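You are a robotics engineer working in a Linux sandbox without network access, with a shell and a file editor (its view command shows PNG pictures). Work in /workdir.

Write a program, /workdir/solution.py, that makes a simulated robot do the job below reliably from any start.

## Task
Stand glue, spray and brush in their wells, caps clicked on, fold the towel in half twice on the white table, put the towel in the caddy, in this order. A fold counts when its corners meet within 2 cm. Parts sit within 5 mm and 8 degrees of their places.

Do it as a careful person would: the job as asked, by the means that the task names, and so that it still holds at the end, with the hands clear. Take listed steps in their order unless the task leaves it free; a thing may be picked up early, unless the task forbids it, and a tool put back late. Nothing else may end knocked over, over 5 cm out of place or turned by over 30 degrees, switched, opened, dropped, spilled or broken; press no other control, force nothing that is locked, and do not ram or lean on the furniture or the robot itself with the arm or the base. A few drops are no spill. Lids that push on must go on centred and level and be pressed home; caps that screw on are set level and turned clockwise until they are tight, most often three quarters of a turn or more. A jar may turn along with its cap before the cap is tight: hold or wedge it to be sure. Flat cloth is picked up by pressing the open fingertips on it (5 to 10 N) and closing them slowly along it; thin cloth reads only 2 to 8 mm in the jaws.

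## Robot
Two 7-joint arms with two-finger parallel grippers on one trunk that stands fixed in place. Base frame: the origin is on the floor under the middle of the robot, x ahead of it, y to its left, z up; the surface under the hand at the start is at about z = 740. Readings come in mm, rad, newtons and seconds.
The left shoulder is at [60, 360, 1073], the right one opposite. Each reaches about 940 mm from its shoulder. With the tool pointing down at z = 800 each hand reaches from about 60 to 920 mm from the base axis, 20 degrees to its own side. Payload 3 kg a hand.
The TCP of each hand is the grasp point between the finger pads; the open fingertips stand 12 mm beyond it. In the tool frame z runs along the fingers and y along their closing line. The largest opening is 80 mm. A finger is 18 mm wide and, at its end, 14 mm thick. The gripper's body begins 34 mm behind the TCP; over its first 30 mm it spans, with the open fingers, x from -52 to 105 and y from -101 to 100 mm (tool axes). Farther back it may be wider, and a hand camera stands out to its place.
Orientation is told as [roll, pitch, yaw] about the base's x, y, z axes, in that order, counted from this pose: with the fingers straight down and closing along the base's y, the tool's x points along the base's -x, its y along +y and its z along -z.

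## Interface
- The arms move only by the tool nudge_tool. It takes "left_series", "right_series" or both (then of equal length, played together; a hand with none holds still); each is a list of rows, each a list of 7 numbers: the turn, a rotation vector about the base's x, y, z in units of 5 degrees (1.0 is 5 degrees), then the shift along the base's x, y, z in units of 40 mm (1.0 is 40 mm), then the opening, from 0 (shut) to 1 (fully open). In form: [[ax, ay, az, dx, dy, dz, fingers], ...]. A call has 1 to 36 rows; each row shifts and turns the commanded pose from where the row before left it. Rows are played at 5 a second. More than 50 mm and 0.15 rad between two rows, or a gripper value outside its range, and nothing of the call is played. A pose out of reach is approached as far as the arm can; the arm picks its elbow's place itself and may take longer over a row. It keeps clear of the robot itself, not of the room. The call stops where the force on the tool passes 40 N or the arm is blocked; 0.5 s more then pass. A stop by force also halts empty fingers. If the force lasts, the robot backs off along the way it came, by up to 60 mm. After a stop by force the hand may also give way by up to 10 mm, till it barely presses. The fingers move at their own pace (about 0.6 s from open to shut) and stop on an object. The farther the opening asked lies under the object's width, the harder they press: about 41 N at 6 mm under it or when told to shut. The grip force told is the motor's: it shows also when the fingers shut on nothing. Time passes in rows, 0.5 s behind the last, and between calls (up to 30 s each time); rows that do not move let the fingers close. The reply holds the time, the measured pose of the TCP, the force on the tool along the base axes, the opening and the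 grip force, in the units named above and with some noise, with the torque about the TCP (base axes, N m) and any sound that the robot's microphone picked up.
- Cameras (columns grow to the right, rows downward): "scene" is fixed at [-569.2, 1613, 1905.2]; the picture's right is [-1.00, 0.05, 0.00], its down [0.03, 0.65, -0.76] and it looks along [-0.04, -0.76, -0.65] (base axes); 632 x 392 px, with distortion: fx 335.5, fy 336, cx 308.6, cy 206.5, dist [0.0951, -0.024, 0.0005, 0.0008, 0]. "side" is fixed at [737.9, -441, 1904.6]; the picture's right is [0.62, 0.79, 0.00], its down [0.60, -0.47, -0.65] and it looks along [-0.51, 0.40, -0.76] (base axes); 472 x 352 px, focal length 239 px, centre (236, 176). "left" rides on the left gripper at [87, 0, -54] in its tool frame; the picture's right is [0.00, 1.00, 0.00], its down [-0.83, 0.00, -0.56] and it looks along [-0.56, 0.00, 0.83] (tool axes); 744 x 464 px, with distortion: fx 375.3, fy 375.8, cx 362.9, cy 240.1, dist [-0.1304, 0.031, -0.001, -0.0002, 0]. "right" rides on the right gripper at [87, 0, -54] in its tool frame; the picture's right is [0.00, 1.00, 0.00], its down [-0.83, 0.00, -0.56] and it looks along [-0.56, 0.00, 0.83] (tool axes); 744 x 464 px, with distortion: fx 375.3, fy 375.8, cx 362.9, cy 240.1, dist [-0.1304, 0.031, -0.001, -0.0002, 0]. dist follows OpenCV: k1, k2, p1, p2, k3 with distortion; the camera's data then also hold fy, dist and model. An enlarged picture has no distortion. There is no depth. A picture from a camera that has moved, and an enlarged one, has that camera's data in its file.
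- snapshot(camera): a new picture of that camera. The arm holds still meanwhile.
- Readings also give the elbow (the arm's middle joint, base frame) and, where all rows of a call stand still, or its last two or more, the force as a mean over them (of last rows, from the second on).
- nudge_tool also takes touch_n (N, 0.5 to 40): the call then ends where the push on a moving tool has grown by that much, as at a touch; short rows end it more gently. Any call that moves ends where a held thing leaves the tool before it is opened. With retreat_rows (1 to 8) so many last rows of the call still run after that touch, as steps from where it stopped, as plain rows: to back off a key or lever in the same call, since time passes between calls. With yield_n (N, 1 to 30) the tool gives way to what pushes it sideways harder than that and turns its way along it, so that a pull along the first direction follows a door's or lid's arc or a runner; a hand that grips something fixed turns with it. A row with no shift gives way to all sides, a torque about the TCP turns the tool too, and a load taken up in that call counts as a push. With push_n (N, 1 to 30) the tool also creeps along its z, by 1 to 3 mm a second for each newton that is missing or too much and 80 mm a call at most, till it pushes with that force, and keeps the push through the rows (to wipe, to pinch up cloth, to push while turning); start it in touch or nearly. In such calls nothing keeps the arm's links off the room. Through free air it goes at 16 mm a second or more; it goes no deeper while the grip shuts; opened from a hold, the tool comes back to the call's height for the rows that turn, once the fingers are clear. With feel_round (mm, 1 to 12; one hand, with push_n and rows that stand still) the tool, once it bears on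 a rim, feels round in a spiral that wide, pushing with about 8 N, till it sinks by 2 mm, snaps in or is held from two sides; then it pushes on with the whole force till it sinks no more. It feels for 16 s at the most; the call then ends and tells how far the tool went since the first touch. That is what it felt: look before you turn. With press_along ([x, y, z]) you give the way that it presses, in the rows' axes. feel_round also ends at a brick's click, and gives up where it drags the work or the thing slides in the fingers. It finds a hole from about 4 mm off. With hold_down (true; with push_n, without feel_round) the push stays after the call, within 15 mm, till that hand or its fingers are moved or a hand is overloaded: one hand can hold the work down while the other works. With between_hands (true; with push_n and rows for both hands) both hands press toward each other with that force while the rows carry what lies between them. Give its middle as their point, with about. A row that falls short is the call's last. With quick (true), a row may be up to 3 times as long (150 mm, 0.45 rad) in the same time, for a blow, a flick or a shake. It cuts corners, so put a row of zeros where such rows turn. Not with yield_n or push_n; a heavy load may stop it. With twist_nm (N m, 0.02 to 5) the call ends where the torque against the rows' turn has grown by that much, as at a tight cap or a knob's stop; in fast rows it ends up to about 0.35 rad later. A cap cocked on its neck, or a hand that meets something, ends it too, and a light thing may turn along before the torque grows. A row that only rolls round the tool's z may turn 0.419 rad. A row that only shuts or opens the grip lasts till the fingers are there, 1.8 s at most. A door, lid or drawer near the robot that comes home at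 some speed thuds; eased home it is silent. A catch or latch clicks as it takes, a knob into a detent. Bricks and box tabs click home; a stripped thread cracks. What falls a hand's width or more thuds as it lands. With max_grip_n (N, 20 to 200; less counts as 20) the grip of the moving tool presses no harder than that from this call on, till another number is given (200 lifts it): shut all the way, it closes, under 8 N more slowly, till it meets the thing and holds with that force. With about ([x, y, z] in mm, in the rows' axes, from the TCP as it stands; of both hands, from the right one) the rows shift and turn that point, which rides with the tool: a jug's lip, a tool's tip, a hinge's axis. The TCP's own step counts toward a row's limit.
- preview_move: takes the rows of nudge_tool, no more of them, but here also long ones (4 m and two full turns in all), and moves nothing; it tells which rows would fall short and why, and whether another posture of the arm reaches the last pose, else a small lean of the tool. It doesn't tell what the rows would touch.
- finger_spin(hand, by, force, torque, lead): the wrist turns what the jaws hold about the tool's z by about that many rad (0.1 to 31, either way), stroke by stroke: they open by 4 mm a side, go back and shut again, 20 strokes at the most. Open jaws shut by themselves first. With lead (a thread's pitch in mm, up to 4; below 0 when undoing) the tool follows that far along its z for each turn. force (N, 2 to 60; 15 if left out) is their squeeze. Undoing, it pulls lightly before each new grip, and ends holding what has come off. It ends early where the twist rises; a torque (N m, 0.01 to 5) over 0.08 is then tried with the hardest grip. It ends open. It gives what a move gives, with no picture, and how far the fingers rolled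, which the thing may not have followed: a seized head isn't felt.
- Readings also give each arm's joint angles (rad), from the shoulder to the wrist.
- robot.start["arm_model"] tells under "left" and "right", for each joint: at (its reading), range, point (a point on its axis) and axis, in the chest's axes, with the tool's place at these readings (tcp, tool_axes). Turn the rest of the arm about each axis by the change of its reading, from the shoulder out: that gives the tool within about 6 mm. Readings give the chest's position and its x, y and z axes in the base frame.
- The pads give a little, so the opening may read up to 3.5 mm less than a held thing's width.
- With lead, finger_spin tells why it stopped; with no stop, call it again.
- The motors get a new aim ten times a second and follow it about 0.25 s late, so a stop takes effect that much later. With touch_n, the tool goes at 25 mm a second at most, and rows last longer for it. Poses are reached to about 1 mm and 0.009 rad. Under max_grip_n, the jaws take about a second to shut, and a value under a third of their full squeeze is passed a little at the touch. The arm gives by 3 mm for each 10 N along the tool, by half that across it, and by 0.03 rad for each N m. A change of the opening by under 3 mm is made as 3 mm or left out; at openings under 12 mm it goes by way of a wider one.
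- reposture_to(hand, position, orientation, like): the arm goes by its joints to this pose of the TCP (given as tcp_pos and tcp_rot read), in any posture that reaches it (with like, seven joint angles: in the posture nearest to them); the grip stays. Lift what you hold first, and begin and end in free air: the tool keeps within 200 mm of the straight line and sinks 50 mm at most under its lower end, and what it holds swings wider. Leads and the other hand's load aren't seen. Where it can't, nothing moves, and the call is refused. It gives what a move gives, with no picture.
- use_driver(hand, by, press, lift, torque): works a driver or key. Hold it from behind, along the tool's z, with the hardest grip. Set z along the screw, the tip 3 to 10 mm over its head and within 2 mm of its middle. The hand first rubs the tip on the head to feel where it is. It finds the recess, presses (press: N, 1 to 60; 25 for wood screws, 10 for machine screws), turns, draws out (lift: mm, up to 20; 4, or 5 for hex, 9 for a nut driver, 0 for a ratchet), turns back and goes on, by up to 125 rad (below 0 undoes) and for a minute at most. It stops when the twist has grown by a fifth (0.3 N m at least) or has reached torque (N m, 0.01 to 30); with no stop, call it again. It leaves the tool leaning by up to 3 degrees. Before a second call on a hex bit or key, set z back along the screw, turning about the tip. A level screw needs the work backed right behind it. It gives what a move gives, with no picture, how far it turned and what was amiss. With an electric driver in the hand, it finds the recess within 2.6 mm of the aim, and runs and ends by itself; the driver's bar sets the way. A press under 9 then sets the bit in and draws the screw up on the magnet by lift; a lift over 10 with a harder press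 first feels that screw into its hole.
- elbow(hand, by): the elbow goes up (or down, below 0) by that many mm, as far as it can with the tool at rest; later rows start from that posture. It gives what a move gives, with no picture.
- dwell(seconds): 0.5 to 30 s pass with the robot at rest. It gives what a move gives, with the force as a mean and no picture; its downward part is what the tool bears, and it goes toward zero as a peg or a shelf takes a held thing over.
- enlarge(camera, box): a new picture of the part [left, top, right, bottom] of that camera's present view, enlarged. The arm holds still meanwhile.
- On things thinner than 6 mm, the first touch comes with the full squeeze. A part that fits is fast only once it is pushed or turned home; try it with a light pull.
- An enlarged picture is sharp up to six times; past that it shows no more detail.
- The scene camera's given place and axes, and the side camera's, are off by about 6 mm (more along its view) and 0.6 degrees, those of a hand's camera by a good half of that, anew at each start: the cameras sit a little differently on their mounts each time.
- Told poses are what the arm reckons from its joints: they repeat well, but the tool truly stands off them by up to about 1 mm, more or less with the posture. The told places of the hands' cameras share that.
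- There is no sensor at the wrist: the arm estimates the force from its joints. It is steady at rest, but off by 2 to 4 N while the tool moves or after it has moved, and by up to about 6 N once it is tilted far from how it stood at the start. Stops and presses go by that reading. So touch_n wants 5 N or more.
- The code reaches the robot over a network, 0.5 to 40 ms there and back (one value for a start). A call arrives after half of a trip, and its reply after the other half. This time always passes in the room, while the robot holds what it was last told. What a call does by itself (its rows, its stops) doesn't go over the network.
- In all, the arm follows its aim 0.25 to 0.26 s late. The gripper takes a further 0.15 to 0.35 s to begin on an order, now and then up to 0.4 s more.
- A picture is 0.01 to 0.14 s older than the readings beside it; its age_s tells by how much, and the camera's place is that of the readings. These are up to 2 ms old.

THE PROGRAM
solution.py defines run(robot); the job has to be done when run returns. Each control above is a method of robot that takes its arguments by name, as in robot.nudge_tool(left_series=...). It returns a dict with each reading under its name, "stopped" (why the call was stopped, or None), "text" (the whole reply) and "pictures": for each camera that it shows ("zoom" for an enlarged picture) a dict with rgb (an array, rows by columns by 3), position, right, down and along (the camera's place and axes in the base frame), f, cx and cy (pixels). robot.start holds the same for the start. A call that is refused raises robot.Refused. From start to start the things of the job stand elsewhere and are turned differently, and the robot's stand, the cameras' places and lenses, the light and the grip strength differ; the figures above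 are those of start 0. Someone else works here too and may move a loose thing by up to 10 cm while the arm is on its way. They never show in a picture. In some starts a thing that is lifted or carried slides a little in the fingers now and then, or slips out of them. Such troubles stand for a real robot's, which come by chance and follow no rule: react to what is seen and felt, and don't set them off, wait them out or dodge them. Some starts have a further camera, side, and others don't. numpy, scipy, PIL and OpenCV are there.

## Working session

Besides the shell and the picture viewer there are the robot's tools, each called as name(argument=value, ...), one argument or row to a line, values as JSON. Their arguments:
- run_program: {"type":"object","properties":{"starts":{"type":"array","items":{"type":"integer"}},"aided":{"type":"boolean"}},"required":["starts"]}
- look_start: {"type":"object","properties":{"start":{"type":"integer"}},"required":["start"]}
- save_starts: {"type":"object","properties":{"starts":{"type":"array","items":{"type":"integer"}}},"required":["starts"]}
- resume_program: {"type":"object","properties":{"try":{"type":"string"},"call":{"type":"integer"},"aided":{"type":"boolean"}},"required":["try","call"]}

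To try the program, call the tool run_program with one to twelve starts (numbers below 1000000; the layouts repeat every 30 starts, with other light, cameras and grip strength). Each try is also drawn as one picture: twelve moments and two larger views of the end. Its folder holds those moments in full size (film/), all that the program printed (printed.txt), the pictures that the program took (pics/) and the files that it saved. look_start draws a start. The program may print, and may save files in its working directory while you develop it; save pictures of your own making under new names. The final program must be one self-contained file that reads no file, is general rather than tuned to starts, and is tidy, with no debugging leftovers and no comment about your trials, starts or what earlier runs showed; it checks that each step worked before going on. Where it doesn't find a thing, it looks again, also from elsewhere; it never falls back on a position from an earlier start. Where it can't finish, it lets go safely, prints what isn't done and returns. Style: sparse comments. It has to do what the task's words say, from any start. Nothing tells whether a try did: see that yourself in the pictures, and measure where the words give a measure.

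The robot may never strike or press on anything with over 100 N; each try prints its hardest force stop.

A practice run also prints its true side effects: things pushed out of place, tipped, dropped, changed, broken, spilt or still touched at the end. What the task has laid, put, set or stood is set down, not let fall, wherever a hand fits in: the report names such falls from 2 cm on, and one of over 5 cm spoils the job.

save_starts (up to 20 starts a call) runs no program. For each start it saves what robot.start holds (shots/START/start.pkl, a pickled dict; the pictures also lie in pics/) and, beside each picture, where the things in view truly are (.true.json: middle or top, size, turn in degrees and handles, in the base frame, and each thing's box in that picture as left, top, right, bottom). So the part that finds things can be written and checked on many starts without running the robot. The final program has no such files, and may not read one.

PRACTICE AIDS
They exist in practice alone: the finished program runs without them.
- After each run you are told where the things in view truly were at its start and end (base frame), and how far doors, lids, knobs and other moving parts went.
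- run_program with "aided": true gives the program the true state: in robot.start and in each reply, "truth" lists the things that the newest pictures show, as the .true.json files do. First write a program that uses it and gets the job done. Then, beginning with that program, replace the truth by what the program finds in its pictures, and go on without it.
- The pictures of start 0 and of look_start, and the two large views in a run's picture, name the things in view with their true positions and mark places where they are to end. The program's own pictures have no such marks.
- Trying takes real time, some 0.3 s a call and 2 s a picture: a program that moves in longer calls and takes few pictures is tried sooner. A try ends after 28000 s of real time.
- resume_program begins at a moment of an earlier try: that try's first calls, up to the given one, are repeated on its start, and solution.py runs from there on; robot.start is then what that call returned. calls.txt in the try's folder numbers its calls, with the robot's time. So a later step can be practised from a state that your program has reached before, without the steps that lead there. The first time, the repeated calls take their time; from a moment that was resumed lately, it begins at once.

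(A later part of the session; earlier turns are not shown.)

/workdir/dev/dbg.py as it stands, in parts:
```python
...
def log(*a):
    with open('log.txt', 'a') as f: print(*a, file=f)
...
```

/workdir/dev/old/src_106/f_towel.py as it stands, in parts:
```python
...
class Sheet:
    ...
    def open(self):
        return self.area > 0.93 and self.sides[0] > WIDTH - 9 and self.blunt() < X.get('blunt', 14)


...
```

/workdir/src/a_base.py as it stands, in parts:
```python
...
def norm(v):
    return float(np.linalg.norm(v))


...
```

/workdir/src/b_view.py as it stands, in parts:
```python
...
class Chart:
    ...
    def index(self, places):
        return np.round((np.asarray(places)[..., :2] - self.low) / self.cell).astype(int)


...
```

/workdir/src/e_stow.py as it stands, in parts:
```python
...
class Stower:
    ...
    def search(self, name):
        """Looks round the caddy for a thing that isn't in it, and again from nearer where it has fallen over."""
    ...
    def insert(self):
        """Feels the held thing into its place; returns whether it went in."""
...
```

```bash
cd /workdir; cat > dev/an122.py <<'EOF'
import re, glob, sys, numpy as np
rows=[]
for d in sorted(glob.glob('runs/11[5-9]_*')+glob.glob('runs/12[0-9]_*')):
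    L=open(d+'/log.txt').read().split('\n')
    own=None; flat=None; cur=None; last=[]
    for l in L:
        if l.startswith('   own'): own=np.array(eval(re.search(r'\[\[.*?\]\]',l).group()),float)
        if l.startswith('ACT'): last.append(l.split()[1])
        if l.startswith('ACT fold1'):
            c=own; o=np.argsort(-c[:,1]); Lf,Rt=o[:2],o[2:]
            nl,fl=sorted(Lf,key=lambda k:c[k,0]); nr,fr=sorted(Rt,key=lambda k:c[k,0])
            ac=c[nl]+c[fl]-c[nr]-c[fr]; ac[2]=0; ac/=np.linalg.norm(ac)
            sh=(c[nl]-c[fl]+c[nr]-c[fr])@ac/2
            cur=dict(d=d[5:],sh=sh,idx=(nl,fl,fr,nr),rot=np.degrees(np.arctan2(ac[1],ac[0]))-90,par=int(nl)%2, chir=(fl-nl)%4,z=(c[[nl,fl,fr,nr],2]-740).astype(int).tolist()); rows.append(cur)
        if l.startswith('STRIP') and cur is not None: cur['s']=np.array(eval(l[l.index('[['):]))
        if l.startswith('TAKE up ') and cur is not None and 'w' not in cur: cur['w']=eval(re.findall(r'\[[-\d., ]+\]',l)[-2])[0]
        if l.startswith('TAKE up ') and cur is not None: cur['n']=cur.get('n',0)+1
        if l.startswith('REL PACKET') and cur is not None:
            p=np.array(eval(re.search(r'\[\[.*?\]\]',l).group()))[list(cur['idx'])]; cur['p']=p; cur['sp']=l.split()[3:6]
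        if l.startswith('REL look') and cur is not None: cur['end']=l.split()[3:6]
if __name__=='__main__':
  for r in rows:
    if 's' in r:
        s=r['s']; print('%-12s rot %4.0f idx%d%d shear %5.1f | s %3d %3d x %3d %3d | w %s n%s'%(r['d'],r['rot'],r['idx'][0],r['idx'][1],r['sh'],s[0,1],s[1,1],s[0,0],s[1,0],r.get('w'),r.get('n')), *(('x',r['p'][:,0],'y',r['p'][:,1],'z',r['p'][:,2],''.join(r['sp']),''.join(r.get('end',''))) if 'p' in r else ()))
  a=np.array([(r['sh'],r['s'][:,1].mean()) for r in rows if 's' in r and abs(r['s'][:,0]).max()<9]); print(np.corrcoef(a.T)[0,1],np.polyfit(*a.T,1),a.std(0),a.mean(0))
EOF
python3 dev/an122.py
```

```text
115_start54  rot   -4 idx01 shear   4.5 | s   4   2 x  -2   3 | w 2.8 n1 x [  8  -8 -16  10] y [ 11  -4 -10   4] z [1 1 6 3] 32/32 
115_start54  rot   -4 idx32 shear -14.7 | s -10  -1 x   6   7 | w 2.2 n2 x [ 24  10 -10 -10] y [ 14  14 -14 -16] z [ 1  3  1 21] 45/50 
115_start54  rot   -3 idx21 shear  26.3 | s   5  11 x  -1   3 | w 2.8 n1 x [  8  -3 -16   3] y [ 9  1 -6 -1] z [ 1  7  5 10] 28/29 
115_start54  rot   -1 idx03 shear   9.0 | s   4   3 x   1   7 | w 3.4 n1 x [ 9 -5  0  0] y [  6 -12   6  -6] z [ 1  9  9 21] 22/25 
115_start54  rot    1 idx03 shear  11.1 | s   0   8 x   1  11 | w 2.5 n2 x [ 28 -28 -30  28] y [ 42 -52 -36  36] z [ 4  6  5 19] 110/110 
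115_start54  rot   -1 idx10 shear -14.0 | s -11  -5 x   3   2 | w 2.8 n1 x [12 -5 -1  1] y [ 2 -4 -2  4] z [ 1  1  3 11] 18/18 18/18
115_start55  rot   -1 idx30 shear   2.5 | s  -3   2 x  -1   1 | w 2.4 n2 x [  6 -32   0   0] y [  2 -26  -2   6] z [1 4 1 1] 47/47 
115_start56  rot   -1 idx03 shear  10.4 | s   1   8 x   1  12 | w 3.3 n1 x [ 5 -5 -9  5] y [10  0  0 -8] z [ 1  1  1 18] 19/25 
115_start56  rot   -1 idx10 shear  -1.0 | s  -7   3 x   4   5 | w 3.0 n1 x [10 -6 -8  6] y [ 2  0 -6  0] z [ 4  4  4 21] 21/23 25/25
115_start57  rot   -1 idx23 shear  -3.5 | s  -4   1 x   0   2 | w 3.7 n1 x [ 4  0 -4  0] y [ 1  1 -2 -1] z [1 3 3 6] 9/9 7/8
115_start58  rot    3 idx30 shear   1.0 | s  -2   1 x   4   0 | w 2.7 n1 x [ 10  -2 -10   2] y [  4  -3 -12   3] z [1 2 1 7] 25/25 
115_start58  rot    2 idx21 shear   5.6 | s   4   4 x  -2   2 | w 2.3 n2 x [16  0 -2  0] y [  8 -12   0   0] z [1 1 1 3] 26/26 
115_start58  rot   -1 idx21 shear  -3.9 | s   5   7 x   4   5 | w 4.2 n1 x [ 6  0 -6  0] y [ 1  0  0 -4] z [1 1 3 6] 12/12 11/12
115_start59  rot   -0 idx23 shear   0.5 | s  -3   0 x  -1   3 | w 4.0 n1 x [ 5  0 -3  0] y [ 1  1 -1 -1] z [1 3 3 8] 8/9 7/10
115_start60  rot   -2 idx32 shear  -2.0 | s  -4   0 x   2   2 | w 4.2 n1 x [ 5  2 -3 -2] y [-2  2  0  0] z [1 3 3 5] 9/9 8/8
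115_start61  rot   -0 idx03 shear   3.5 | s  -1   1 x   1   1 | w 4.9 n1 x [16 -2 -4  2] y [11 -2 -1  1] z [1 1 3 5] 22/23 
115_start61  rot   -1 idx01 shear   4.5 | s   3   3 x   0   3 | w 4.2 n1 x [ 2 -2 -4  2] y [ 2  0  0 -2] z [ 1  1  3 11] 8/11 16/17
115_start62  rot   -1 idx03 shear   8.9 | s   2   7 x   0   5 | w 3.2 n1 x [ 17   0 -10   0] y [ 8  0 -1  0] z [ 1  1  1 14] 28/28 
115_start63  rot   -4 idx03 shear   8.7 | s   2   1 x   1   5 | w 4.4 n1 x [ 4  0 -4  0] y [ 1 -1  2 -3] z [1 3 5 7] 8/9 16/16
115_start64  rot   -4 idx12 shear -13.7 | s -15  -3 x   4   2 | w 3.0 n1 x [ 30 -24 -22  22] y [ 40 -40 -48  47] z [1 1 1 4] 104/104 
115_start64  rot   -4 idx01 shear  22.0 | s  -2  13 x   1  12 | w 5.0 n1 x [ 3 -3 -6 12] y [ 0  0  2 -6] z [ 1  3  4 17] 20/24 17/23
115_start65  rot   -2 idx23 shear  -5.4 | s  -8  -3 x   3   2 | w 3.4 n1 x [21  0 -3  0] y [10  0 -4  0] z [1 6 5 9] 28/28 
115_start65  rot   -2 idx10 shear  -9.0 | s  -8  -4 x   8   1 | w 2.5 n3 x [  2 -32  -2   2] y [ -1 -25   1  10] z [ 1  1  8 15] 49/51 
115_start65  rot   -4 idx10 shear -12.4 | s -12  -5 x  10   2 | w 3.9 n1 x [15 -2 -5  2] y [-21   6  -4   4] z [ 1  1 12 15] 32/32 26/28
116_start40  rot   -0 idx30 shear  -4.1 | s  -8   2 x   0   1 | w None nNone x [ 0 -4  0 18] y [-2 -2  2 42] z [ 1  5 14  5] 48/48 
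116_start50  rot    1 idx23 shear   4.6 | s   0   2 x   1   3 | w None nNone x [11 -4 -4  4] y [24 -2 -8  2] z [1 4 4 5] 35/35 
116_start51  rot   -4 idx32 shear  -8.9 | s  -5   8 x  33   3 | w 2.5 n1 x [ 0 -4 24  0] y [ -8   2 100  -2] z [ 1 25 11  2] 111/112 
116_start52  rot   -1 idx30 shear  -9.1 | s  -7  -3 x   2   0 | w 3.1 n1 x [ 1 -4 -1  6] y [ 4 -8 -4 25] z [ 1  6  6 15] 34/36 
116_start57  rot   -1 idx30 shear  -0.1 | s  -4   2 x  -1   4 | w None nNone x [ 1 -3 -1  8] y [  6 -12  -6  22] z [ 1  5  5 10] 37/37 
116_start58  rot    3 idx30 shear   1.0 | s  -2  -3 x   0   2 | w None nNone x [ 2 -4 -2  2] y [  4 -11  -4  21] z [1 1 5 7] 33/33 
116_start59  rot   -3 idx23 shear  -0.5 | s   1   1 x   1   2 | w None nNone x [ 2 -2 -6  2] y [  6  -3 -13   3] z [1 5 4 9] 21/21 
116_start65  rot   -0 idx32 shear  -8.0 | s -14  -4 x  10   5 | w None nNone x [12 -4  0  0] y [ 1 -8 -1 12] z [ 9 11 18 12] 20/20 
117_start49  rot    2 idx03 shear   8.6 | s  -3   0 x   0   3 | w 3.5 n1 x [ 6  0 -2  0] y [ 2 -2  4 -2] z [1 2 3 6] 8/9 
117_start54  rot   -1 idx03 shear   4.0 | s   2   4 x  -1   1 | w 6.8 n3 x [ 4 -2 -4  2] y [ 4 -2  0  0] z [2 1 3 6] 9/9 
117_start56  rot   -5 idx03 shear  17.0 | s  -1   6 x  -1   4 | w 4.4 n1 x [ 4 -2 -6  2] y [ 8  0 -2  0] z [ 3 12 16 17] 14/19 
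117_start62  rot   -3 idx03 shear   6.4 | s  -1   1 x   1   2 | w 4.4 n1 x [ 6 -2 -2  2] y [ 2  0 -2  0] z [2 2 6 8] 9/10 
117_start64  rot   -1 idx03 shear   2.0 | s  -1   2 x   1   2 | w 4.0 n1 x [ 2 -4 -2  2] y [0 0 0 2] z [1 3 8 8] 6/9 
118_start66  rot   -0 idx03 shear  14.5 | s  15   2 x  -5  -1 | w None nNone
118_start66  rot    1 idx03 shear  10.0 | s   1   5 x  -1   5 | w 2.2 n3 x [30  0  0  0] y [21 -2  2 -6] z [ 6  1  4 14] 40/41 
118_start66  rot   -1 idx01 shear   5.5 | s   3   5 x   4   2 | w 4.0 n1 x [ 6  0 -4  0] y [ 2  1 -1 -2] z [ 3  4  4 11] 10/11 15/15
118_start67  rot    1 idx12 shear  -6.5 | s  -3  -4 x   1   0 | w 4.3 n1 x [ 6  4 -6 -4] y [-1  3 -2  1] z [1 2 6 6] 12/13 12/13
118_start68  rot   -2 idx03 shear   5.5 | s   1   5 x  -1   3 | w 2.2 n3 x [ 11  -9 -12   9] y [ 9 -2 -5  2] z [2 1 1 6] 27/27 
118_start68  rot   -5 idx30 shear -10.9 | s -17 -15 x   1  24 | w None nNone
118_start68  rot    0 idx03 shear   6.5 | s   0  16 x   0  19 | w 4.4 n1 x [ 4 -4 -6  8] y [  7   0   0 -15] z [1 1 2 6] 22/23 26/27
118_start69  rot    1 idx30 shear  -1.4 | s  -3  -3 x  -2   2 | w 2.9 n5 x [35  1 -2 -1] y [18  2 -2 -4] z [ 9  4  8 11] 43/43 
118_start69  rot   -0 idx12 shear  -1.0 | s  -3  -3 x   1   3 | w 2.9 n5 x [ 44 -20 -20  20] y [ 40 -34 -42  34] z [1 5 6 2] 105/105 
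118_start69  rot    1 idx10 shear  -4.0 | s  -6  -3 x   0   3 | w 2.9 n3 x [ 7 -7 -9  9] y [ 0 -8  0 12] z [4 1 9 1] 26/26 
118_start70  rot    3 idx30 shear  -7.4 | s  -7  -5 x   2   2 | w 2.2 n5 x [ 4 -2 -6  2] y [-2  2 -2  6] z [1 4 7 6] 13/13 
118_start70  rot   -0 idx32 shear  -6.5 | s -11  -9 x -14   1 | w None nNone
118_start70  rot   -0 idx23 shear  11.5 | s   4   6 x  -1   0 | w 4.1 n1 x [ 2 -2 -4  4] y [ 0 -4  1  0] z [1 1 7 8] 8/10 7/11
118_start71  rot   -0 idx01 shear   6.0 | s   3   5 x  -2   5 | w 3.5 n1 x [ 6  2 -2 -2] y [  2  -1   1 -12] z [1 1 3 6] 17/17 19/20
118_start72  rot   -1 idx23 shear   3.5 | s   2   1 x   0   3 | w 4.2 n1 x [ 5  0 -2  0] y [ 0 -2  0  0] z [ 1  5 11 13] 7/13 6/13
118_start74  rot   -1 idx21 shear  -4.5 | s  -5  -2 x  -2   1 | w 4.3 n1 x [ 8 -2 -2  2] y [ 4  0 -5  0] z [ 1  1  3 11] 13/13 19/19
118_start75  rot    1 idx03 shear   1.5 | s  -2   1 x   2   1 | w 2.9 n2 x [27  3 -3 -4] y [ 6  1 -2 -1] z [18 16 16 19] 32/32 
118_start75  rot    4 idx12 shear  -2.2 | s   1   1 x   1   4 | w 2.9 n3 x [ 2 -2 -4 14] y [-1  1 -8  6] z [ 3  6 13 20] 22/23 
118_start75  rot   -1 idx30 shear  -4.6 | s  -7  -1 x  -1   2 | w 2.9 n1
118_start75  rot    4 idx30 shear -13.2 | s -17 -15 x   1  17 | w None nNone
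118_start77  rot    5 idx12 shear  -4.7 | s  -3  -4 x   0  -2 | w 3.0 n5 x [ 14 -10 -12  10] y [ 2 -2 -8 13] z [4 2 4 8] 30/31 
118_start77  rot  -13 idx01 shear  16.6 | s  15   4 x -12   2 | w 2.7 n3
119_start40  rot    0 idx03 shear   2.5 | s  -3   2 x  -1   2 | w 6.2 n5
119_start49  rot   -1 idx30 shear   1.0 | s  -5   4 x   1   4 | w 4.8 n5
119_start52  rot    7 idx30 shear -11.8 | s  -4  -4 x   2   0 | w 2.1 n5
119_start57  rot   -0 idx01 shear   5.0 | s   2   4 x  -1   1 | w 5.8 n5
119_start59  rot   -0 idx32 shear  -3.5 | s -10  -9 x   1  16 | w 2.5 n5
119_start60  rot   -1 idx23 shear   3.4 | s   3   6 x   1  -1 | w 4.2 n5
119_start61  rot   -2 idx03 shear   9.9 | s   3   6 x   0   2 | w 6.3 n5
119_start62  rot   10 idx30 shear   0.0 | s   1   0 x   1  -4 | w 2.8 n5
119_start64  rot   -1 idx30 shear  -3.6 | s  -3  -2 x   0   0 | w 3.0 n5
119_start75  rot   -3 idx03 shear   1.2 | s  -3   1 x   2   3 | w 5.4 n5
120_start40  rot    0 idx30 shear  -4.5 | s  -6   1 x   1   1 | w 3.8 n1 x [14 -1  0  0] y [-3  0  0  1] z [1 1 3 5] 15/15 
120_start49  rot    1 idx30 shear  -2.4 | s -12   2 x   8   3 | w 3.8 n1 x [  5   2 -25  -2] y [  0   2 -14   0] z [ 1 14  1 22] 34/34 
120_start52  rot    3 idx03 shear   3.1 | s  -1   8 x   2   3 | w 4.2 n1 x [  6  -2 -12   2] y [ 1  1 -1 -2] z [ 1  1  6 22] 19/22 
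120_start57  rot   -2 idx30 shear  -1.6 | s  -3   2 x   1   3 | w 3.7 n1 x [ 16  -6 -12   6] y [ 1  0 -7  0] z [1 4 5 7] 28/28 
120_start59  rot   -2 idx23 shear   1.6 | s  -4  -2 x   0   7 | w 5.0 n1 x [12  2 -2 -2] y [ 6  2 -2 -6] z [ 1  6 10 20] 19/27 
120_start60  rot   -3 idx30 shear  -4.2 | s  -7   0 x   0   1 | w 5.2 n1 x [13 -4 -3  3] y [ 2  0 -2  0] z [ 1 17 16 22] 17/24 
120_start61  rot   -0 idx10 shear -16.9 | s -15 -15 x   7  13 | w 5.6 n1 x [  2 -24  14  -2] y [ 0 -1  9  0] z [1 5 9 8] 39/39 
120_start64  rot    0 idx03 shear  13.0 | s  -2  10 x  -1   8 | w 5.2 n1 x [ 50  -6 -26   6] y [27  6 -8 -6] z [ 1  1  1 23] 85/85 
120_start67  rot   -3 idx21 shear   6.0 | s   2   3 x   0   1 | w 3.5 n1 x [  5   2 -20  -2] y [  5   3 -11  -3] z [ 1 10 10 15] 30/31 
120_start72  rot   -2 idx21 shear   8.8 | s   5   3 x  -1   1 | w 4.8 n1 x [ 2  0 -2  0] y [ 4  0 -1  0] z [1 2 4 6] 6/7 
120_start74  rot   -1 idx32 shear  -4.5 | s  -3  -3 x   0   2 | w 5.2 n1 x [ -8 -12  10   8] y [-6 -6  6 10] z [1 2 1 7] 24/25 
121_start40  rot   -1 idx23 shear   1.5 | s   3   2 x   3   0 | w 3.8 n1 x [ 6  0 -6  0] y [ 2  0 -2  0] z [1 1 2 6] 13/13 
121_start49  rot   -9 idx30 shear  -6.3 | s  -4  -2 x   0   2 | w 3.2 n1 x [ 7 -4 -6  4] y [-8  0  0  6] z [1 2 3 2] 15/15 
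121_start52  rot    4 idx30 shear -12.0 | s  -7  -4 x   3  -1 | w 3.1 n1 x [13 -3 -2  2] y [-2  2 -4  2] z [ 1  4  4 16] 17/19 
121_start57  rot   -6 idx01 shear   3.9 | s   3   6 x   4   4 | w 4.4 n1 x [ 6 -3 -5  3] y [ 4  0  0 -4] z [ 1  1  2 19] 12/20 
121_start59  rot   -3 idx32 shear  -5.2 | s  -5  -4 x   1   3 | w 4.0 n1 x [9 0 0 0] y [-6  0  0  2] z [1 1 6 7] 11/13 
121_start60  rot    0 idx12 shear -11.0 | s  -3  -4 x   0   1 | w 3.6 n1 x [16 -1 -6  1] y [ 1 -1 -2  2] z [12 17 16 25] 22/23 
121_start61  rot    4 idx30 shear  -4.6 | s  -3  -4 x  -2   0 | w 2.4 n1 x [ 9 -8  0  0] y [ 0  0 -5  7] z [1 1 7 6] 17/17 
121_start67  rot    0 idx01 shear  -1.5 | s  -1  -2 x   0   0 | w 4.3 n1 x [ 7 -2 -1  1] y [ 5  0 -2  0] z [1 1 3 6] 11/11 
121_start69  rot    0 idx03 shear   1.5 | s   1   3 x   3  -1 | w 4.3 n1 x [ 4  0 -6  0] y [ 0  2 -2  0] z [1 2 5 6] 9/10 
121_start72  rot   -1 idx21 shear   4.9 | s  -1   1 x   0   3 | w 4.2 n1 x [10  0  0 -1] y [ 6  0  0 -4] z [2 3 6 7] 15/16 
121_start74  rot   -1 idx23 shear   2.5 | s   1   2 x   0   6 | w 4.2 n1 x [ 5  0 -2  0] y [ 4  2 -2 -6] z [1 2 4 7] 10/12 
122_start78  rot    5 idx10 shear  -4.9 | s  -5  -6 x  -2   2 | w 3.0 n1 x [10 -4 -2  2] y [ 1 -1 -2  5] z [1 3 6 2] 14/14 
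122_start78  rot   -2 idx12 shear  -3.8 | s  -2   2 x   1   3 | w 4.2 n1 x [ 6 -2 -7  2] y [-2  2 -2  2] z [1 2 2 4] 13/13 15/15
122_start79  rot    4 idx30 shear  -1.2 | s  -3  -2 x   1   2 | w 3.0 n1 x [ 9 -1 -4  1] y [-3  0  0  2] z [ 2  1  6 10] 13/14 10/11
122_start80  rot  -12 idx23 shear   1.8 | s  -1   4 x   1   2 | w None nNone
122_start80  rot   -4 idx23 shear   3.8 | s   4   7 x   4   2 | w 4.1 n1 x [ 8 -2 -7  2] y [ 6  2 -2 -2] z [1 1 2 6] 17/17 16/16
122_start81  rot    3 idx30 shear   4.3 | s  -1   2 x  -2   1 | w 3.0 n1 x [11 -1 -4  1] y [-2 -2  2  4] z [ 1  1  7 10] 16/17 17/19
122_start82  rot   -1 idx01 shear   8.5 | s   6   4 x   1   0 | w 3.8 n1 x [10 -2 -6  2] y [ 7 -3  0  0] z [ 4  1  7 12] 17/18 
122_start82  rot   -1 idx01 shear   5.5 | s   5   4 x   2   3 | w 5.2 n1 x [ 6  1 -4 -1] y [ 5 -5  0  0] z [ 7  1  1 12] 11/13 18/18
122_start83  rot    2 idx32 shear -13.0 | s  -8 -10 x   1   4 | w 2.1 n1 x [ 43 -55 -43  45] y [  96 -125  -96  106] z [ 2  5  3 12] 252/252 
122_start83  rot    1 idx01 shear  21.5 | s   3  14 x   2  20 | w 5.9 n1 x [ 8 -2 -6  2] y [  3  -1   1 -24] z [ 1  1  7 19] 28/33 
122_start83  rot    0 idx01 shear  11.0 | s   5  10 x   0   4 | w 4.2 n1 x [ 8 -2 -4  2] y [ 3 -1  1 -5] z [ 1  1  2 14] 12/16 
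122_start83  rot    7 idx30 shear -14.7 | s -12 -14 x   0  15 | w None nNone
122_start84  rot    3 idx32 shear -15.4 | s  -6  -3 x  20   3 | w 3.1 n1 x [18  2 -2 -2] y [ -1   5 -12   1] z [ 1  2  3 12] 22/22 26/26
122_start85  rot   -2 idx10 shear  -1.0 | s  -8  -6 x  -3   4 | w 2.8 n1 x [ 6 -6 -2  2] y [-6 -4  4  6] z [ 1  2  5 10] 13/16 
122_start85  rot    4 idx10 shear  -5.3 | s  -9  -4 x   0   2 | w 3.6 n1 x [16 -4 -4  4] y [ 0  0 -2  4] z [ 6  5  9 14] 20/20 25/25
122_start86  rot    4 idx30 shear  -3.2 | s  -4  -5 x   0   2 | w 2.2 n1 x [  6  -6 -12   8] y [-3  3 -9  9] z [1 1 7 9] 26/26 
122_start86  rot    1 idx21 shear  12.5 | s  -1   8 x   2  10 | w 2.9 n1 x [ 2 -8 -2  4] y [-2  2 10 -2] z [ 2  1  8 18] 14/22 
122_start86  rot   -1 idx12 shear -10.6 | s -16  -6 x   1   3 | w 2.2 n1 x [ 19  -6 -10   6] y [-23   6  -6  15] z [ 8  8 13 15] 40/41 
122_start87  rot    0 idx23 shear  -1.0 | s  -4   3 x   0   2 | w 4.2 n1 x [10  0 -4  0] y [ 3  0  0 -4] z [1 1 2 9] 14/15 
122_start87  rot   -2 idx32 shear -13.6 | s  -8  -9 x   3  -1 | w 4.1 n1 x [0 0 0 0] y [-9  3 -3  5] z [ 1  5  5 14] 14/19 6/13
122_start88  rot    2 idx30 shear   1.0 | s   0  -1 x   2   0 | w None nNone
122_start88  rot    0 idx03 shear   7.5 | s   3   7 x   0   8 | w 3.7 n1 x [ 8 -2 -6  2] y [ 6  0  0 -8] z [1 1 4 6] 15/16 
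122_start88  rot   -1 idx32 shear  -5.6 | s  -7  -5 x  -2   1 | w 3.1 n1 x [10 -8 -2  2] y [-2  0  0  4] z [ 2  1 10 11] 17/17 14/14
122_start89  rot   -1 idx23 shear   0.6 | s  -1   0 x  -2   1 | w 4.0 n1 x [ 8  2 -6 -2] y [ 4  2 -2 -2] z [1 3 3 5] 15/15 10/11
0.8485335984388104 [ 0.48827963 -0.77558633] [7.13210915 4.10409635] [ 0.37632041 -0.59183673]
```

```bash
cd /workdir; cat > /tmp/a.py <<'EOF'
import sys; sys.path.insert(0,'/workdir/dev')
from an122 import *
for par in (0,1):
  print('parity',par)
  for r in rows:
    if 's' in r and r['par']==par and r['d'][:3]>='118': print('  ',r['d'],'sh %5.1f'%r['sh'],'z nl,fl,fr,nr',r['z'], 'T', r['p'][3,2] if 'p' in r else '')
EOF
python3 /tmp/a.py | awk '{printf "%s%s", $0, (NR%2? "   |" : "\n")}' | sed 's/z nl,fl,fr,nr//g; s/_start/-/g'; grep -n "def within_reach" -B12 -A14 src/a_base.py
```

```text
parity 0   |   118-66 sh  14.5  [4, 4, 5, 7] T 
   118-66 sh  10.0  [5, 15, 11, 8] T 14   |   118-66 sh   5.5  [5, 14, 8, 3] T 11
   118-68 sh   5.5  [1, 4, 9, 1] T 6   |   118-68 sh   6.5  [7, 12, 12, 1] T 6
   118-70 sh  11.5  [2, 1, 10, 1] T 8   |   118-71 sh   6.0  [1, 1, 10, 1] T 6
   118-72 sh   3.5  [3, 6, 1, 2] T 13   |   118-74 sh  -4.5  [5, 1, 10, 1] T 11
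   118-75 sh   1.5  [1, 12, 5, 1] T 19   |   118-77 sh  16.6  [3, 1, 1, 1] T 
   119-40 sh   2.5  [5, 13, 9, 1] T    |   119-57 sh   5.0  [1, 1, 9, 2] T 
   119-60 sh   3.4  [3, 1, 6, 3] T    |   119-61 sh   9.9  [1, 15, 1, 16] T 
   119-75 sh   1.2  [1, 14, 12, 2] T    |   120-52 sh   3.1  [1, 1, 4, 14] T 22
   120-59 sh   1.6  [2, 13, 2, 15] T 20   |   120-64 sh  13.0  [9, 1, 9, 15] T 23
   120-67 sh   6.0  [1, 12, 1, 8] T 15   |   120-72 sh   8.8  [1, 13, 7, 1] T 6
   121-40 sh   1.5  [1, 1, 9, 1] T 6   |   121-57 sh   3.9  [1, 1, 1, 13] T 19
   121-67 sh  -1.5  [1, 10, 9, 1] T 6   |   121-69 sh   1.5  [1, 1, 7, 1] T 6
   121-72 sh   4.9  [1, 15, 7, 1] T 7   |   121-74 sh   2.5  [1, 3, 12, 1] T 7
   122-80 sh   1.8  [4, 1, 9, 1] T    |   122-80 sh   3.8  [6, 1, 12, 1] T 6
   122-82 sh   8.5  [1, 1, 6, 3] T 12   |   122-82 sh   5.5  [1, 1, 16, 1] T 12
   122-83 sh  21.5  [1, 1, 6, 12] T 19   |   122-83 sh  11.0  [1, 1, 9, 7] T 14
   122-86 sh  12.5  [1, 10, 8, 14] T 18   |   122-87 sh  -1.0  [1, 1, 12, 3] T 9
   122-88 sh   7.5  [3, 1, 5, 1] T 6   |   122-89 sh   0.6  [5, 13, 10, 1] T 5
parity 1   |   118-67 sh  -6.5  [5, 1, 6, 1] T 6
   118-68 sh -10.9  [5, 10, 16, 1] T    |   118-69 sh  -1.4  [2, 5, 1, 1] T 11
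   118-69 sh  -1.0  [1, 11, 3, 4] T 2   |   118-69 sh  -4.0  [1, 4, 1, 1] T 1
   118-70 sh  -7.4  [1, 7, 1, 1] T 6   |   118-70 sh  -6.5  [3, 4, 12, 4] T 
   118-75 sh  -2.2  [1, 10, 21, 7] T 20   |   118-75 sh  -4.6  [2, 4, 6, 5] T 
   118-75 sh -13.2  [1, 11, 23, 4] T    |   118-77 sh  -4.7  [1, 5, 11, 3] T 8
   119-49 sh   1.0  [1, 9, 14, 6] T    |   119-52 sh -11.8  [1, 4, 16, 3] T 
   119-59 sh  -3.5  [1, 1, 11, 1] T    |   119-62 sh   0.0  [10, 10, 1, 6] T 
   119-64 sh  -3.6  [8, 1, 1, 2] T    |   120-40 sh  -4.5  [1, 1, 11, 1] T 5
   120-49 sh  -2.4  [5, 5, 4, 9] T 22   |   120-57 sh  -1.6  [1, 4, 10, 2] T 7
   120-60 sh  -4.2  [7, 4, 1, 2] T 22   |   120-61 sh -16.9  [1, 5, 1, 1] T 8
   120-74 sh  -4.5  [1, 2, 12, 1] T 7   |   121-49 sh  -6.3  [1, 2, 12, 1] T 2
   121-52 sh -12.0  [1, 4, 12, 1] T 16   |   121-59 sh  -5.2  [1, 3, 1, 1] T 7
   121-60 sh -11.0  [1, 1, 13, 1] T 25   |   121-61 sh  -4.6  [1, 1, 1, 1] T 6
   122-78 sh  -4.9  [8, 8, 1, 1] T 2   |   122-78 sh  -3.8  [6, 12, 16, 1] T 4
   122-79 sh  -1.2  [1, 9, 2, 1] T 10   |   122-81 sh   4.3  [1, 1, 1, 4] T 10
   122-83 sh -13.0  [1, 8, 19, 9] T 12   |   122-83 sh -14.7  [2, 2, 1, 13] T 
   122-84 sh -15.4  [1, 17, 22, 1] T 12   |   122-85 sh  -1.0  [2, 10, 1, 5] T 10
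   122-85 sh  -5.3  [1, 7, 3, 6] T 14   |   122-86 sh  -3.2  [1, 1, 1, 3] T 9
   122-86 sh -10.6  [1, 13, 1, 10] T 15   |   122-87 sh -13.6  [6, 9, 12, 1] T 14
   122-88 sh   1.0  [8, 7, 8, 2] T    |   122-88 sh  -5.6  [1, 3, 1, 1] T 11
83-    roll, tilt, yaw = Rotation.from_matrix(axes @ DOWN).as_euler("xyz", degrees=True)
84-    middle = heading(p - shoulder(h)) - 45 * SIDE[h]
85-    return vec(middle + wrap(yaw - middle), tilt, roll)
86-
87-
88-def stretch(h, p, axes):
89-    """How far the wrist has to be from the shoulder for this pose."""
90-    flange = p - 210 * axes[:, 2] - shoulder(h)
91-    along = flange @ axes[:, 2]
92-    return math.hypot(norm(flange - along * axes[:, 2]) - 88, along)
93-
94-
95:def within_reach(h, p, axes, wrist=155):
96-    middle = heading(p - shoulder(h)) - 45 * SIDE[h]
97-    return 218 < stretch(h, p, axes) < 692 and abs(angles(h, p, axes)[0] - middle) < wrist
98-
99-
100-def sweep(h, start, end, count=None):
101-    """Poses that lead from one pose to another the way round that the wrist allows."""
102-    a, b = angles(h, *start), angles(h, *end)
103-    count = count or max(1, math.ceil(max(abs(b - a)) / 40))
104-    return [(start[0] + f * (end[0] - start[0]), tool(*(a + f * (b - a)))) for f in np.linspace(0, 1, count + 1)[1:]]
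105-
106-
107-def climb(score, start, steps, rounds):
108-    """Pattern search for the best score; the steps are halved after each round."""
109-    best, top = vec(*start), score(vec(*start))
```

```bash
cd /workdir; cat src/a_base.py
```

```text
"""Stow glue, spray and brush in the caddy, fold the towel twice and lay it in the tray."""
import contextlib
import functools
import itertools
import math
import re

import cv2
import numpy as np
from scipy import ndimage
from scipy.optimize import least_squares
from scipy.spatial import cKDTree
from scipy.spatial.transform import Rotation

HANDS = ("left", "right")
SIDE = {"left": 1.0, "right": -1.0}
OTHER = {"left": "right", "right": "left"}
DOWN = np.diag([-1.0, 1.0, -1.0])
UP = np.array([0.0, 0.0, 1.0])
TABLE = 740.0
TIP = 12.0
FULL = 80.0
LENS = np.array([87.0, 0.0, -54.0])


class Failed(Exception):
    """A step that could not be brought about."""


# ---------------------------------------------------------------- geometry

def vec(*v):
    return np.array(v, float)


def norm(v):
    return float(np.linalg.norm(v))


def unit(v):
    return np.asarray(v, float) / max(norm(v), 1e-9)


def at(p, z):
    return vec(p[0], p[1], z)


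def heading(v):
    return math.degrees(math.atan2(v[1], v[0]))


def toward(degrees):
    return vec(math.cos(math.radians(degrees)), math.sin(math.radians(degrees)), 0)


def wrap(degrees, period=360.0):
    return (degrees + period / 2) % period - period / 2


def turn(axis, degrees):
    return Rotation.from_rotvec(unit(axis) * degrees, degrees=True).as_matrix()


def tool(yaw=0.0, tilt=0.0, roll=0.0):
    """Tool axes; a positive tilt swings the fingers toward the camera's side."""
    return Rotation.from_euler("xyz", [roll, tilt, yaw], degrees=True).as_matrix() @ DOWN


def twist(a, b):
    return Rotation.from_matrix(b @ a.T).as_rotvec()


def spun(rotvec):
    return Rotation.from_rotvec(rotvec).as_matrix()


def shoulder(h):
    return vec(60, 360 * SIDE[h], 1073)


def angles(h, p, axes):
    """Yaw, tilt and roll of a tool, the yaw counted within the range of that hand's wrist."""
    roll, tilt, yaw = Rotation.from_matrix(axes @ DOWN).as_euler("xyz", degrees=True)
    middle = heading(p - shoulder(h)) - 45 * SIDE[h]
    return vec(middle + wrap(yaw - middle), tilt, roll)


def stretch(h, p, axes):
    """How far the wrist has to be from the shoulder for this pose."""
    flange = p - 210 * axes[:, 2] - shoulder(h)
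    along = flange @ axes[:, 2]
    return math.hypot(norm(flange - along * axes[:, 2]) - 88, along)


def within_reach(h, p, axes, wrist=155):
    middle = heading(p - shoulder(h)) - 45 * SIDE[h]
    return 218 < stretch(h, p, axes) < 692 and abs(angles(h, p, axes)[0] - middle) < wrist


def sweep(h, start, end, count=None):
    """Poses that lead from one pose to another the way round that the wrist allows."""
    a, b = angles(h, *start), angles(h, *end)
    count = count or max(1, math.ceil(max(abs(b - a)) / 40))
    return [(start[0] + f * (end[0] - start[0]), tool(*(a + f * (b - a)))) for f in np.linspace(0, 1, count + 1)[1:]]


def climb(score, start, steps, rounds):
    """Pattern search for the best score; the steps are halved after each round."""
    best, top = vec(*start), score(vec(*start))
    for moves in (np.diag(steps) / 2 ** k for k in range(rounds)):
        for _ in range(12):
            value, trial = max(((score(best + m), best + m) for m in (*moves, *-moves)), key=lambda t: t[0])
            if value <= top:
                break
            top, best = value, trial
    return best, top


# ---------------------------------------------------------------- motion

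class Rig:
    """Absolute, straight moves on top of the robot's relative rows."""

    def __init__(self, robot):
        self.robot = robot
        self.read = robot.start
        self.aim, self.clicks = {}, 0
        self.jaw = {h: min(FULL, self.width(h)) for h in HANDS}
        self.cameras = {}
        for h in HANDS:
            self.sync(h)

    def pos(self, h):
        return vec(*self.read[h + "_tcp_pos"])

    def axes(self, h):
        return Rotation.from_euler("xyz", self.read[h + "_tcp_rot"]).as_matrix() @ DOWN

    def pose(self, h):
        return self.pos(h), self.axes(h)

    def width(self, h):
        return float(self.read[h + "_gripper_width"])

    def force(self, h):
        return vec(*self.read[h + "_wrist_force"])

    def joints(self, h):
        return vec(*self.read[h + "_joint angles"])

    def sync(self, h):
        self.aim[h] = self.pose(h)

    def call(self, name, **args):
        reply = getattr(self.robot, name)(**args)
        if "left_tcp_pos" in reply:
            self.read = reply
        self.clicks += len(re.findall("heard:.*(?:snap|click)", reply["text"]))
        return reply

    def rows(self, legs, speed, spin):
        """Rows for legs of the form {hand: (position, axes, opening)}; None keeps a value."""
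        hands = [h for h in HANDS if any(h in leg for leg in legs)]
        state = {h: (*self.aim[h], self.jaw[h]) for h in hands}
        rows = {h: [] for h in hands}
        for leg in legs:
            count, goal = leg.get("rows", 1), {}
            for h in hands:
                wish = (*leg.get(h, ()), None, None, None)
                goal[h] = tuple(old if new is None else new for old, new in zip(state[h], wish))
                count = max(count, math.ceil(norm(goal[h][0] - state[h][0]) * 5 / leg.get("speed", speed) - 1e-6),
                            math.ceil(norm(twist(state[h][1], goal[h][1])) / spin - 1e-6))
            for h in hands:
                step = [*np.degrees(twist(state[h][1], goal[h][1])) / (5 * count),
                        *(goal[h][0] - state[h][0]) / (40 * count)]
                jaws = np.linspace(state[h][2], goal[h][2], count + 1)[1:] if leg.get("slow") else [goal[h][2]] * count
                rows[h] += [[*map(float, step), float(np.clip(j / FULL, 0, 1))] for j in jaws]
            state = goal
        return rows

    def play(self, legs, speed=230.0, spin=0.145, **options):
        """Runs the legs; returns why they were stopped, or None."""
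        rows = self.rows(legs, speed, spin)
        total = len(next(iter(rows.values())))
        size = math.ceil(total / math.ceil(total / 36))
        for first in range(0, total, size):
            part = {h: r[first:first + size] for h, r in rows.items()}
            reply = self.call("nudge_tool", **{h + "_series": r for h, r in part.items()}, **options)
            stop = reply["stopped"] or ("out of reach" if "hand out of reach" in reply["text"] else None)
            last = re.search(r"stopped in row (\d+)", reply["text"])
            for h, r in part.items():
                p, axes = self.aim[h]
                for row in r:
                    p = p + 40 * vec(*row[3:6])
                    axes = Rotation.from_rotvec(5 * vec(*row[:3]), degrees=True).as_matrix() @ axes
                self.aim[h] = (p, axes)
                self.jaw[h] = FULL * r[min(int(last[1]) if last else 36, len(r)) - 1][6]
                astray = norm(p - self.pos(h)) > 8 + 0.5 * norm(self.force(h))
                if astray and not stop and "push_n" not in options: log('NOTE desync', h, (p - self.pos(h)).round())  #D
                if stop or astray or "push_n" in options:
                    self.sync(h)
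            if stop:
                return stop
        return None

    def move(self, h, p=None, axes=None, jaw=None, **options):
        return self.play([{h: (p, axes, jaw)}], **options)

    def shift(self, h, by, **options):
        return self.move(h, self.aim[h][0] + by, **options)

    def grip(self, h, jaw, **options):
        self.play([{h: (None, None, jaw)}], **options)
        return self.width(h)

    def wait(self, seconds):
        self.call("dwell", seconds=seconds)

    def can(self, legs, stride=1e4):
        """Whether the arms could play the legs; short strides tell it more surely."""
        rows = self.rows(legs, 5 * stride, stride / 300)
        try:
            return "every row is in reach" in self.call("preview_move", **{h + "_series": r for h, r in rows.items()})["text"]
        except self.robot.Refused:
            return False

    def reaches(self, h, poses):
        return self.can([{h: pose} for pose in poses])

    def route(self, h, start, end, height):
        """Up to a height, across and down."""
        over = [(at(p, max(p[2], height)), axes) for p, axes in (start, end)]
        poses = [over[0], *sweep(h, *over), end]
        return [b for a, b in zip([start, *poses], poses) if norm(a[0] - b[0]) + norm(twist(a[1], b[1])) > 1e-4] or [end]

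    def straighten(self, h):
        """Brings an empty arm's elbow back on top once the shoulder has wandered round."""
        for attempt in range(2):
            if abs(self.joints(h)[2]) < 1.1:
                return
            if attempt:
                self.stand_by(h)
            self.move(h, at(self.aim[h][0], max(self.aim[h][0][2], 960)))
            p, axes = self.aim[h]
            swing, yaw = np.radians([-heading(p - shoulder(h)), angles(h, p, axes)[0]]) * SIDE[h]
            with contextlib.suppress(self.robot.Refused):
                self.call("reposture_to", hand=h, position=self.read[h + "_tcp_pos"], orientation=self.read[h + "_tcp_rot"],
                          like=[float(swing), 0.3, 0, 2.2, 0, 0.9, float(swing + yaw)])
            log('NOTE straightened', h, attempt, self.joints(h).round(1))  #D
            self.sync(h)

    def travel(self, h, p, axes, jaw=None, height=910.0, **options):
        for _ in range(3):
            legs = [{h: pose} for pose in self.route(h, self.aim[h], (p, axes), height)]
            legs[min(1, len(legs) - 1)][h] += (jaw,)
            stop = self.play(legs, **options)
            if not stop:
                return
            if stop != "out of reach" or not self.separate():
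                break
        self.shift(h, 30 * UP, speed=60)
        raise Failed(f"the {h} hand was stopped on its way: {stop}")

    def separate(self):
        """Draws raised hands apart if the arms may be in each other's way; tells if it did."""
        close = self.pos("left")[1] - self.pos("right")[1] < 300
        raised = [h for h in HANDS if close and self.pos(h)[2] > 880]
        log('NOTE separate', raised)  #D
        for h in raised:
            self.shift(h, (0, 60 * SIDE[h], 0))
        return bool(raised)

    def stand_by(self, h):
        p = vec(430, 280, 1000) if h == "left" else vec(450, -480, 980)
        if norm(self.aim[h][0] - p) > 5:
            self.travel(h, p, tool(-90 * SIDE[h]), FULL, height=930)

    def glide(self, poses):
        """Legs that take the hands to their poses together, each in a straight line."""
        return [dict(zip(poses, step)) for step in zip(*(sweep(h, self.aim[h], poses[h], 4) for h in poses))]

    def set_down(self):
        """Sets down what the hands still hold and takes them up."""
        for h in HANDS:
            self.sync(h)
        holding = [h for h in HANDS if self.jaw[h] < 1 and self.width(h) > 0.8]
        if holding:
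            drop = min(self.aim[h][0][2] for h in holding) - TABLE - TIP
            self.play([{h: (self.aim[h][0] - drop * UP,) for h in holding}], touch_n=7)
            self.play([{h: (None, None, self.width(h) + 20) for h in holding}])
        self.play([{h: (at(p, max(p[2], 910)),) for h, (p, _) in self.aim.items()}], speed=100)

    def park(self, h):
        self.straighten(h)
        self.travel(h, vec(330, 560 * SIDE[h], 1020), tool(), FULL)

    def look(self, h):
        self.wait(0.5)
        view = View(self.call("snapshot", camera=h)["pictures"][h])
        if h not in self.cameras:
            self.cameras[h] = Camera(view, *self.pose(h))
        return self.cameras[h].placed(view, *self.pose(h), self.width(h))
```

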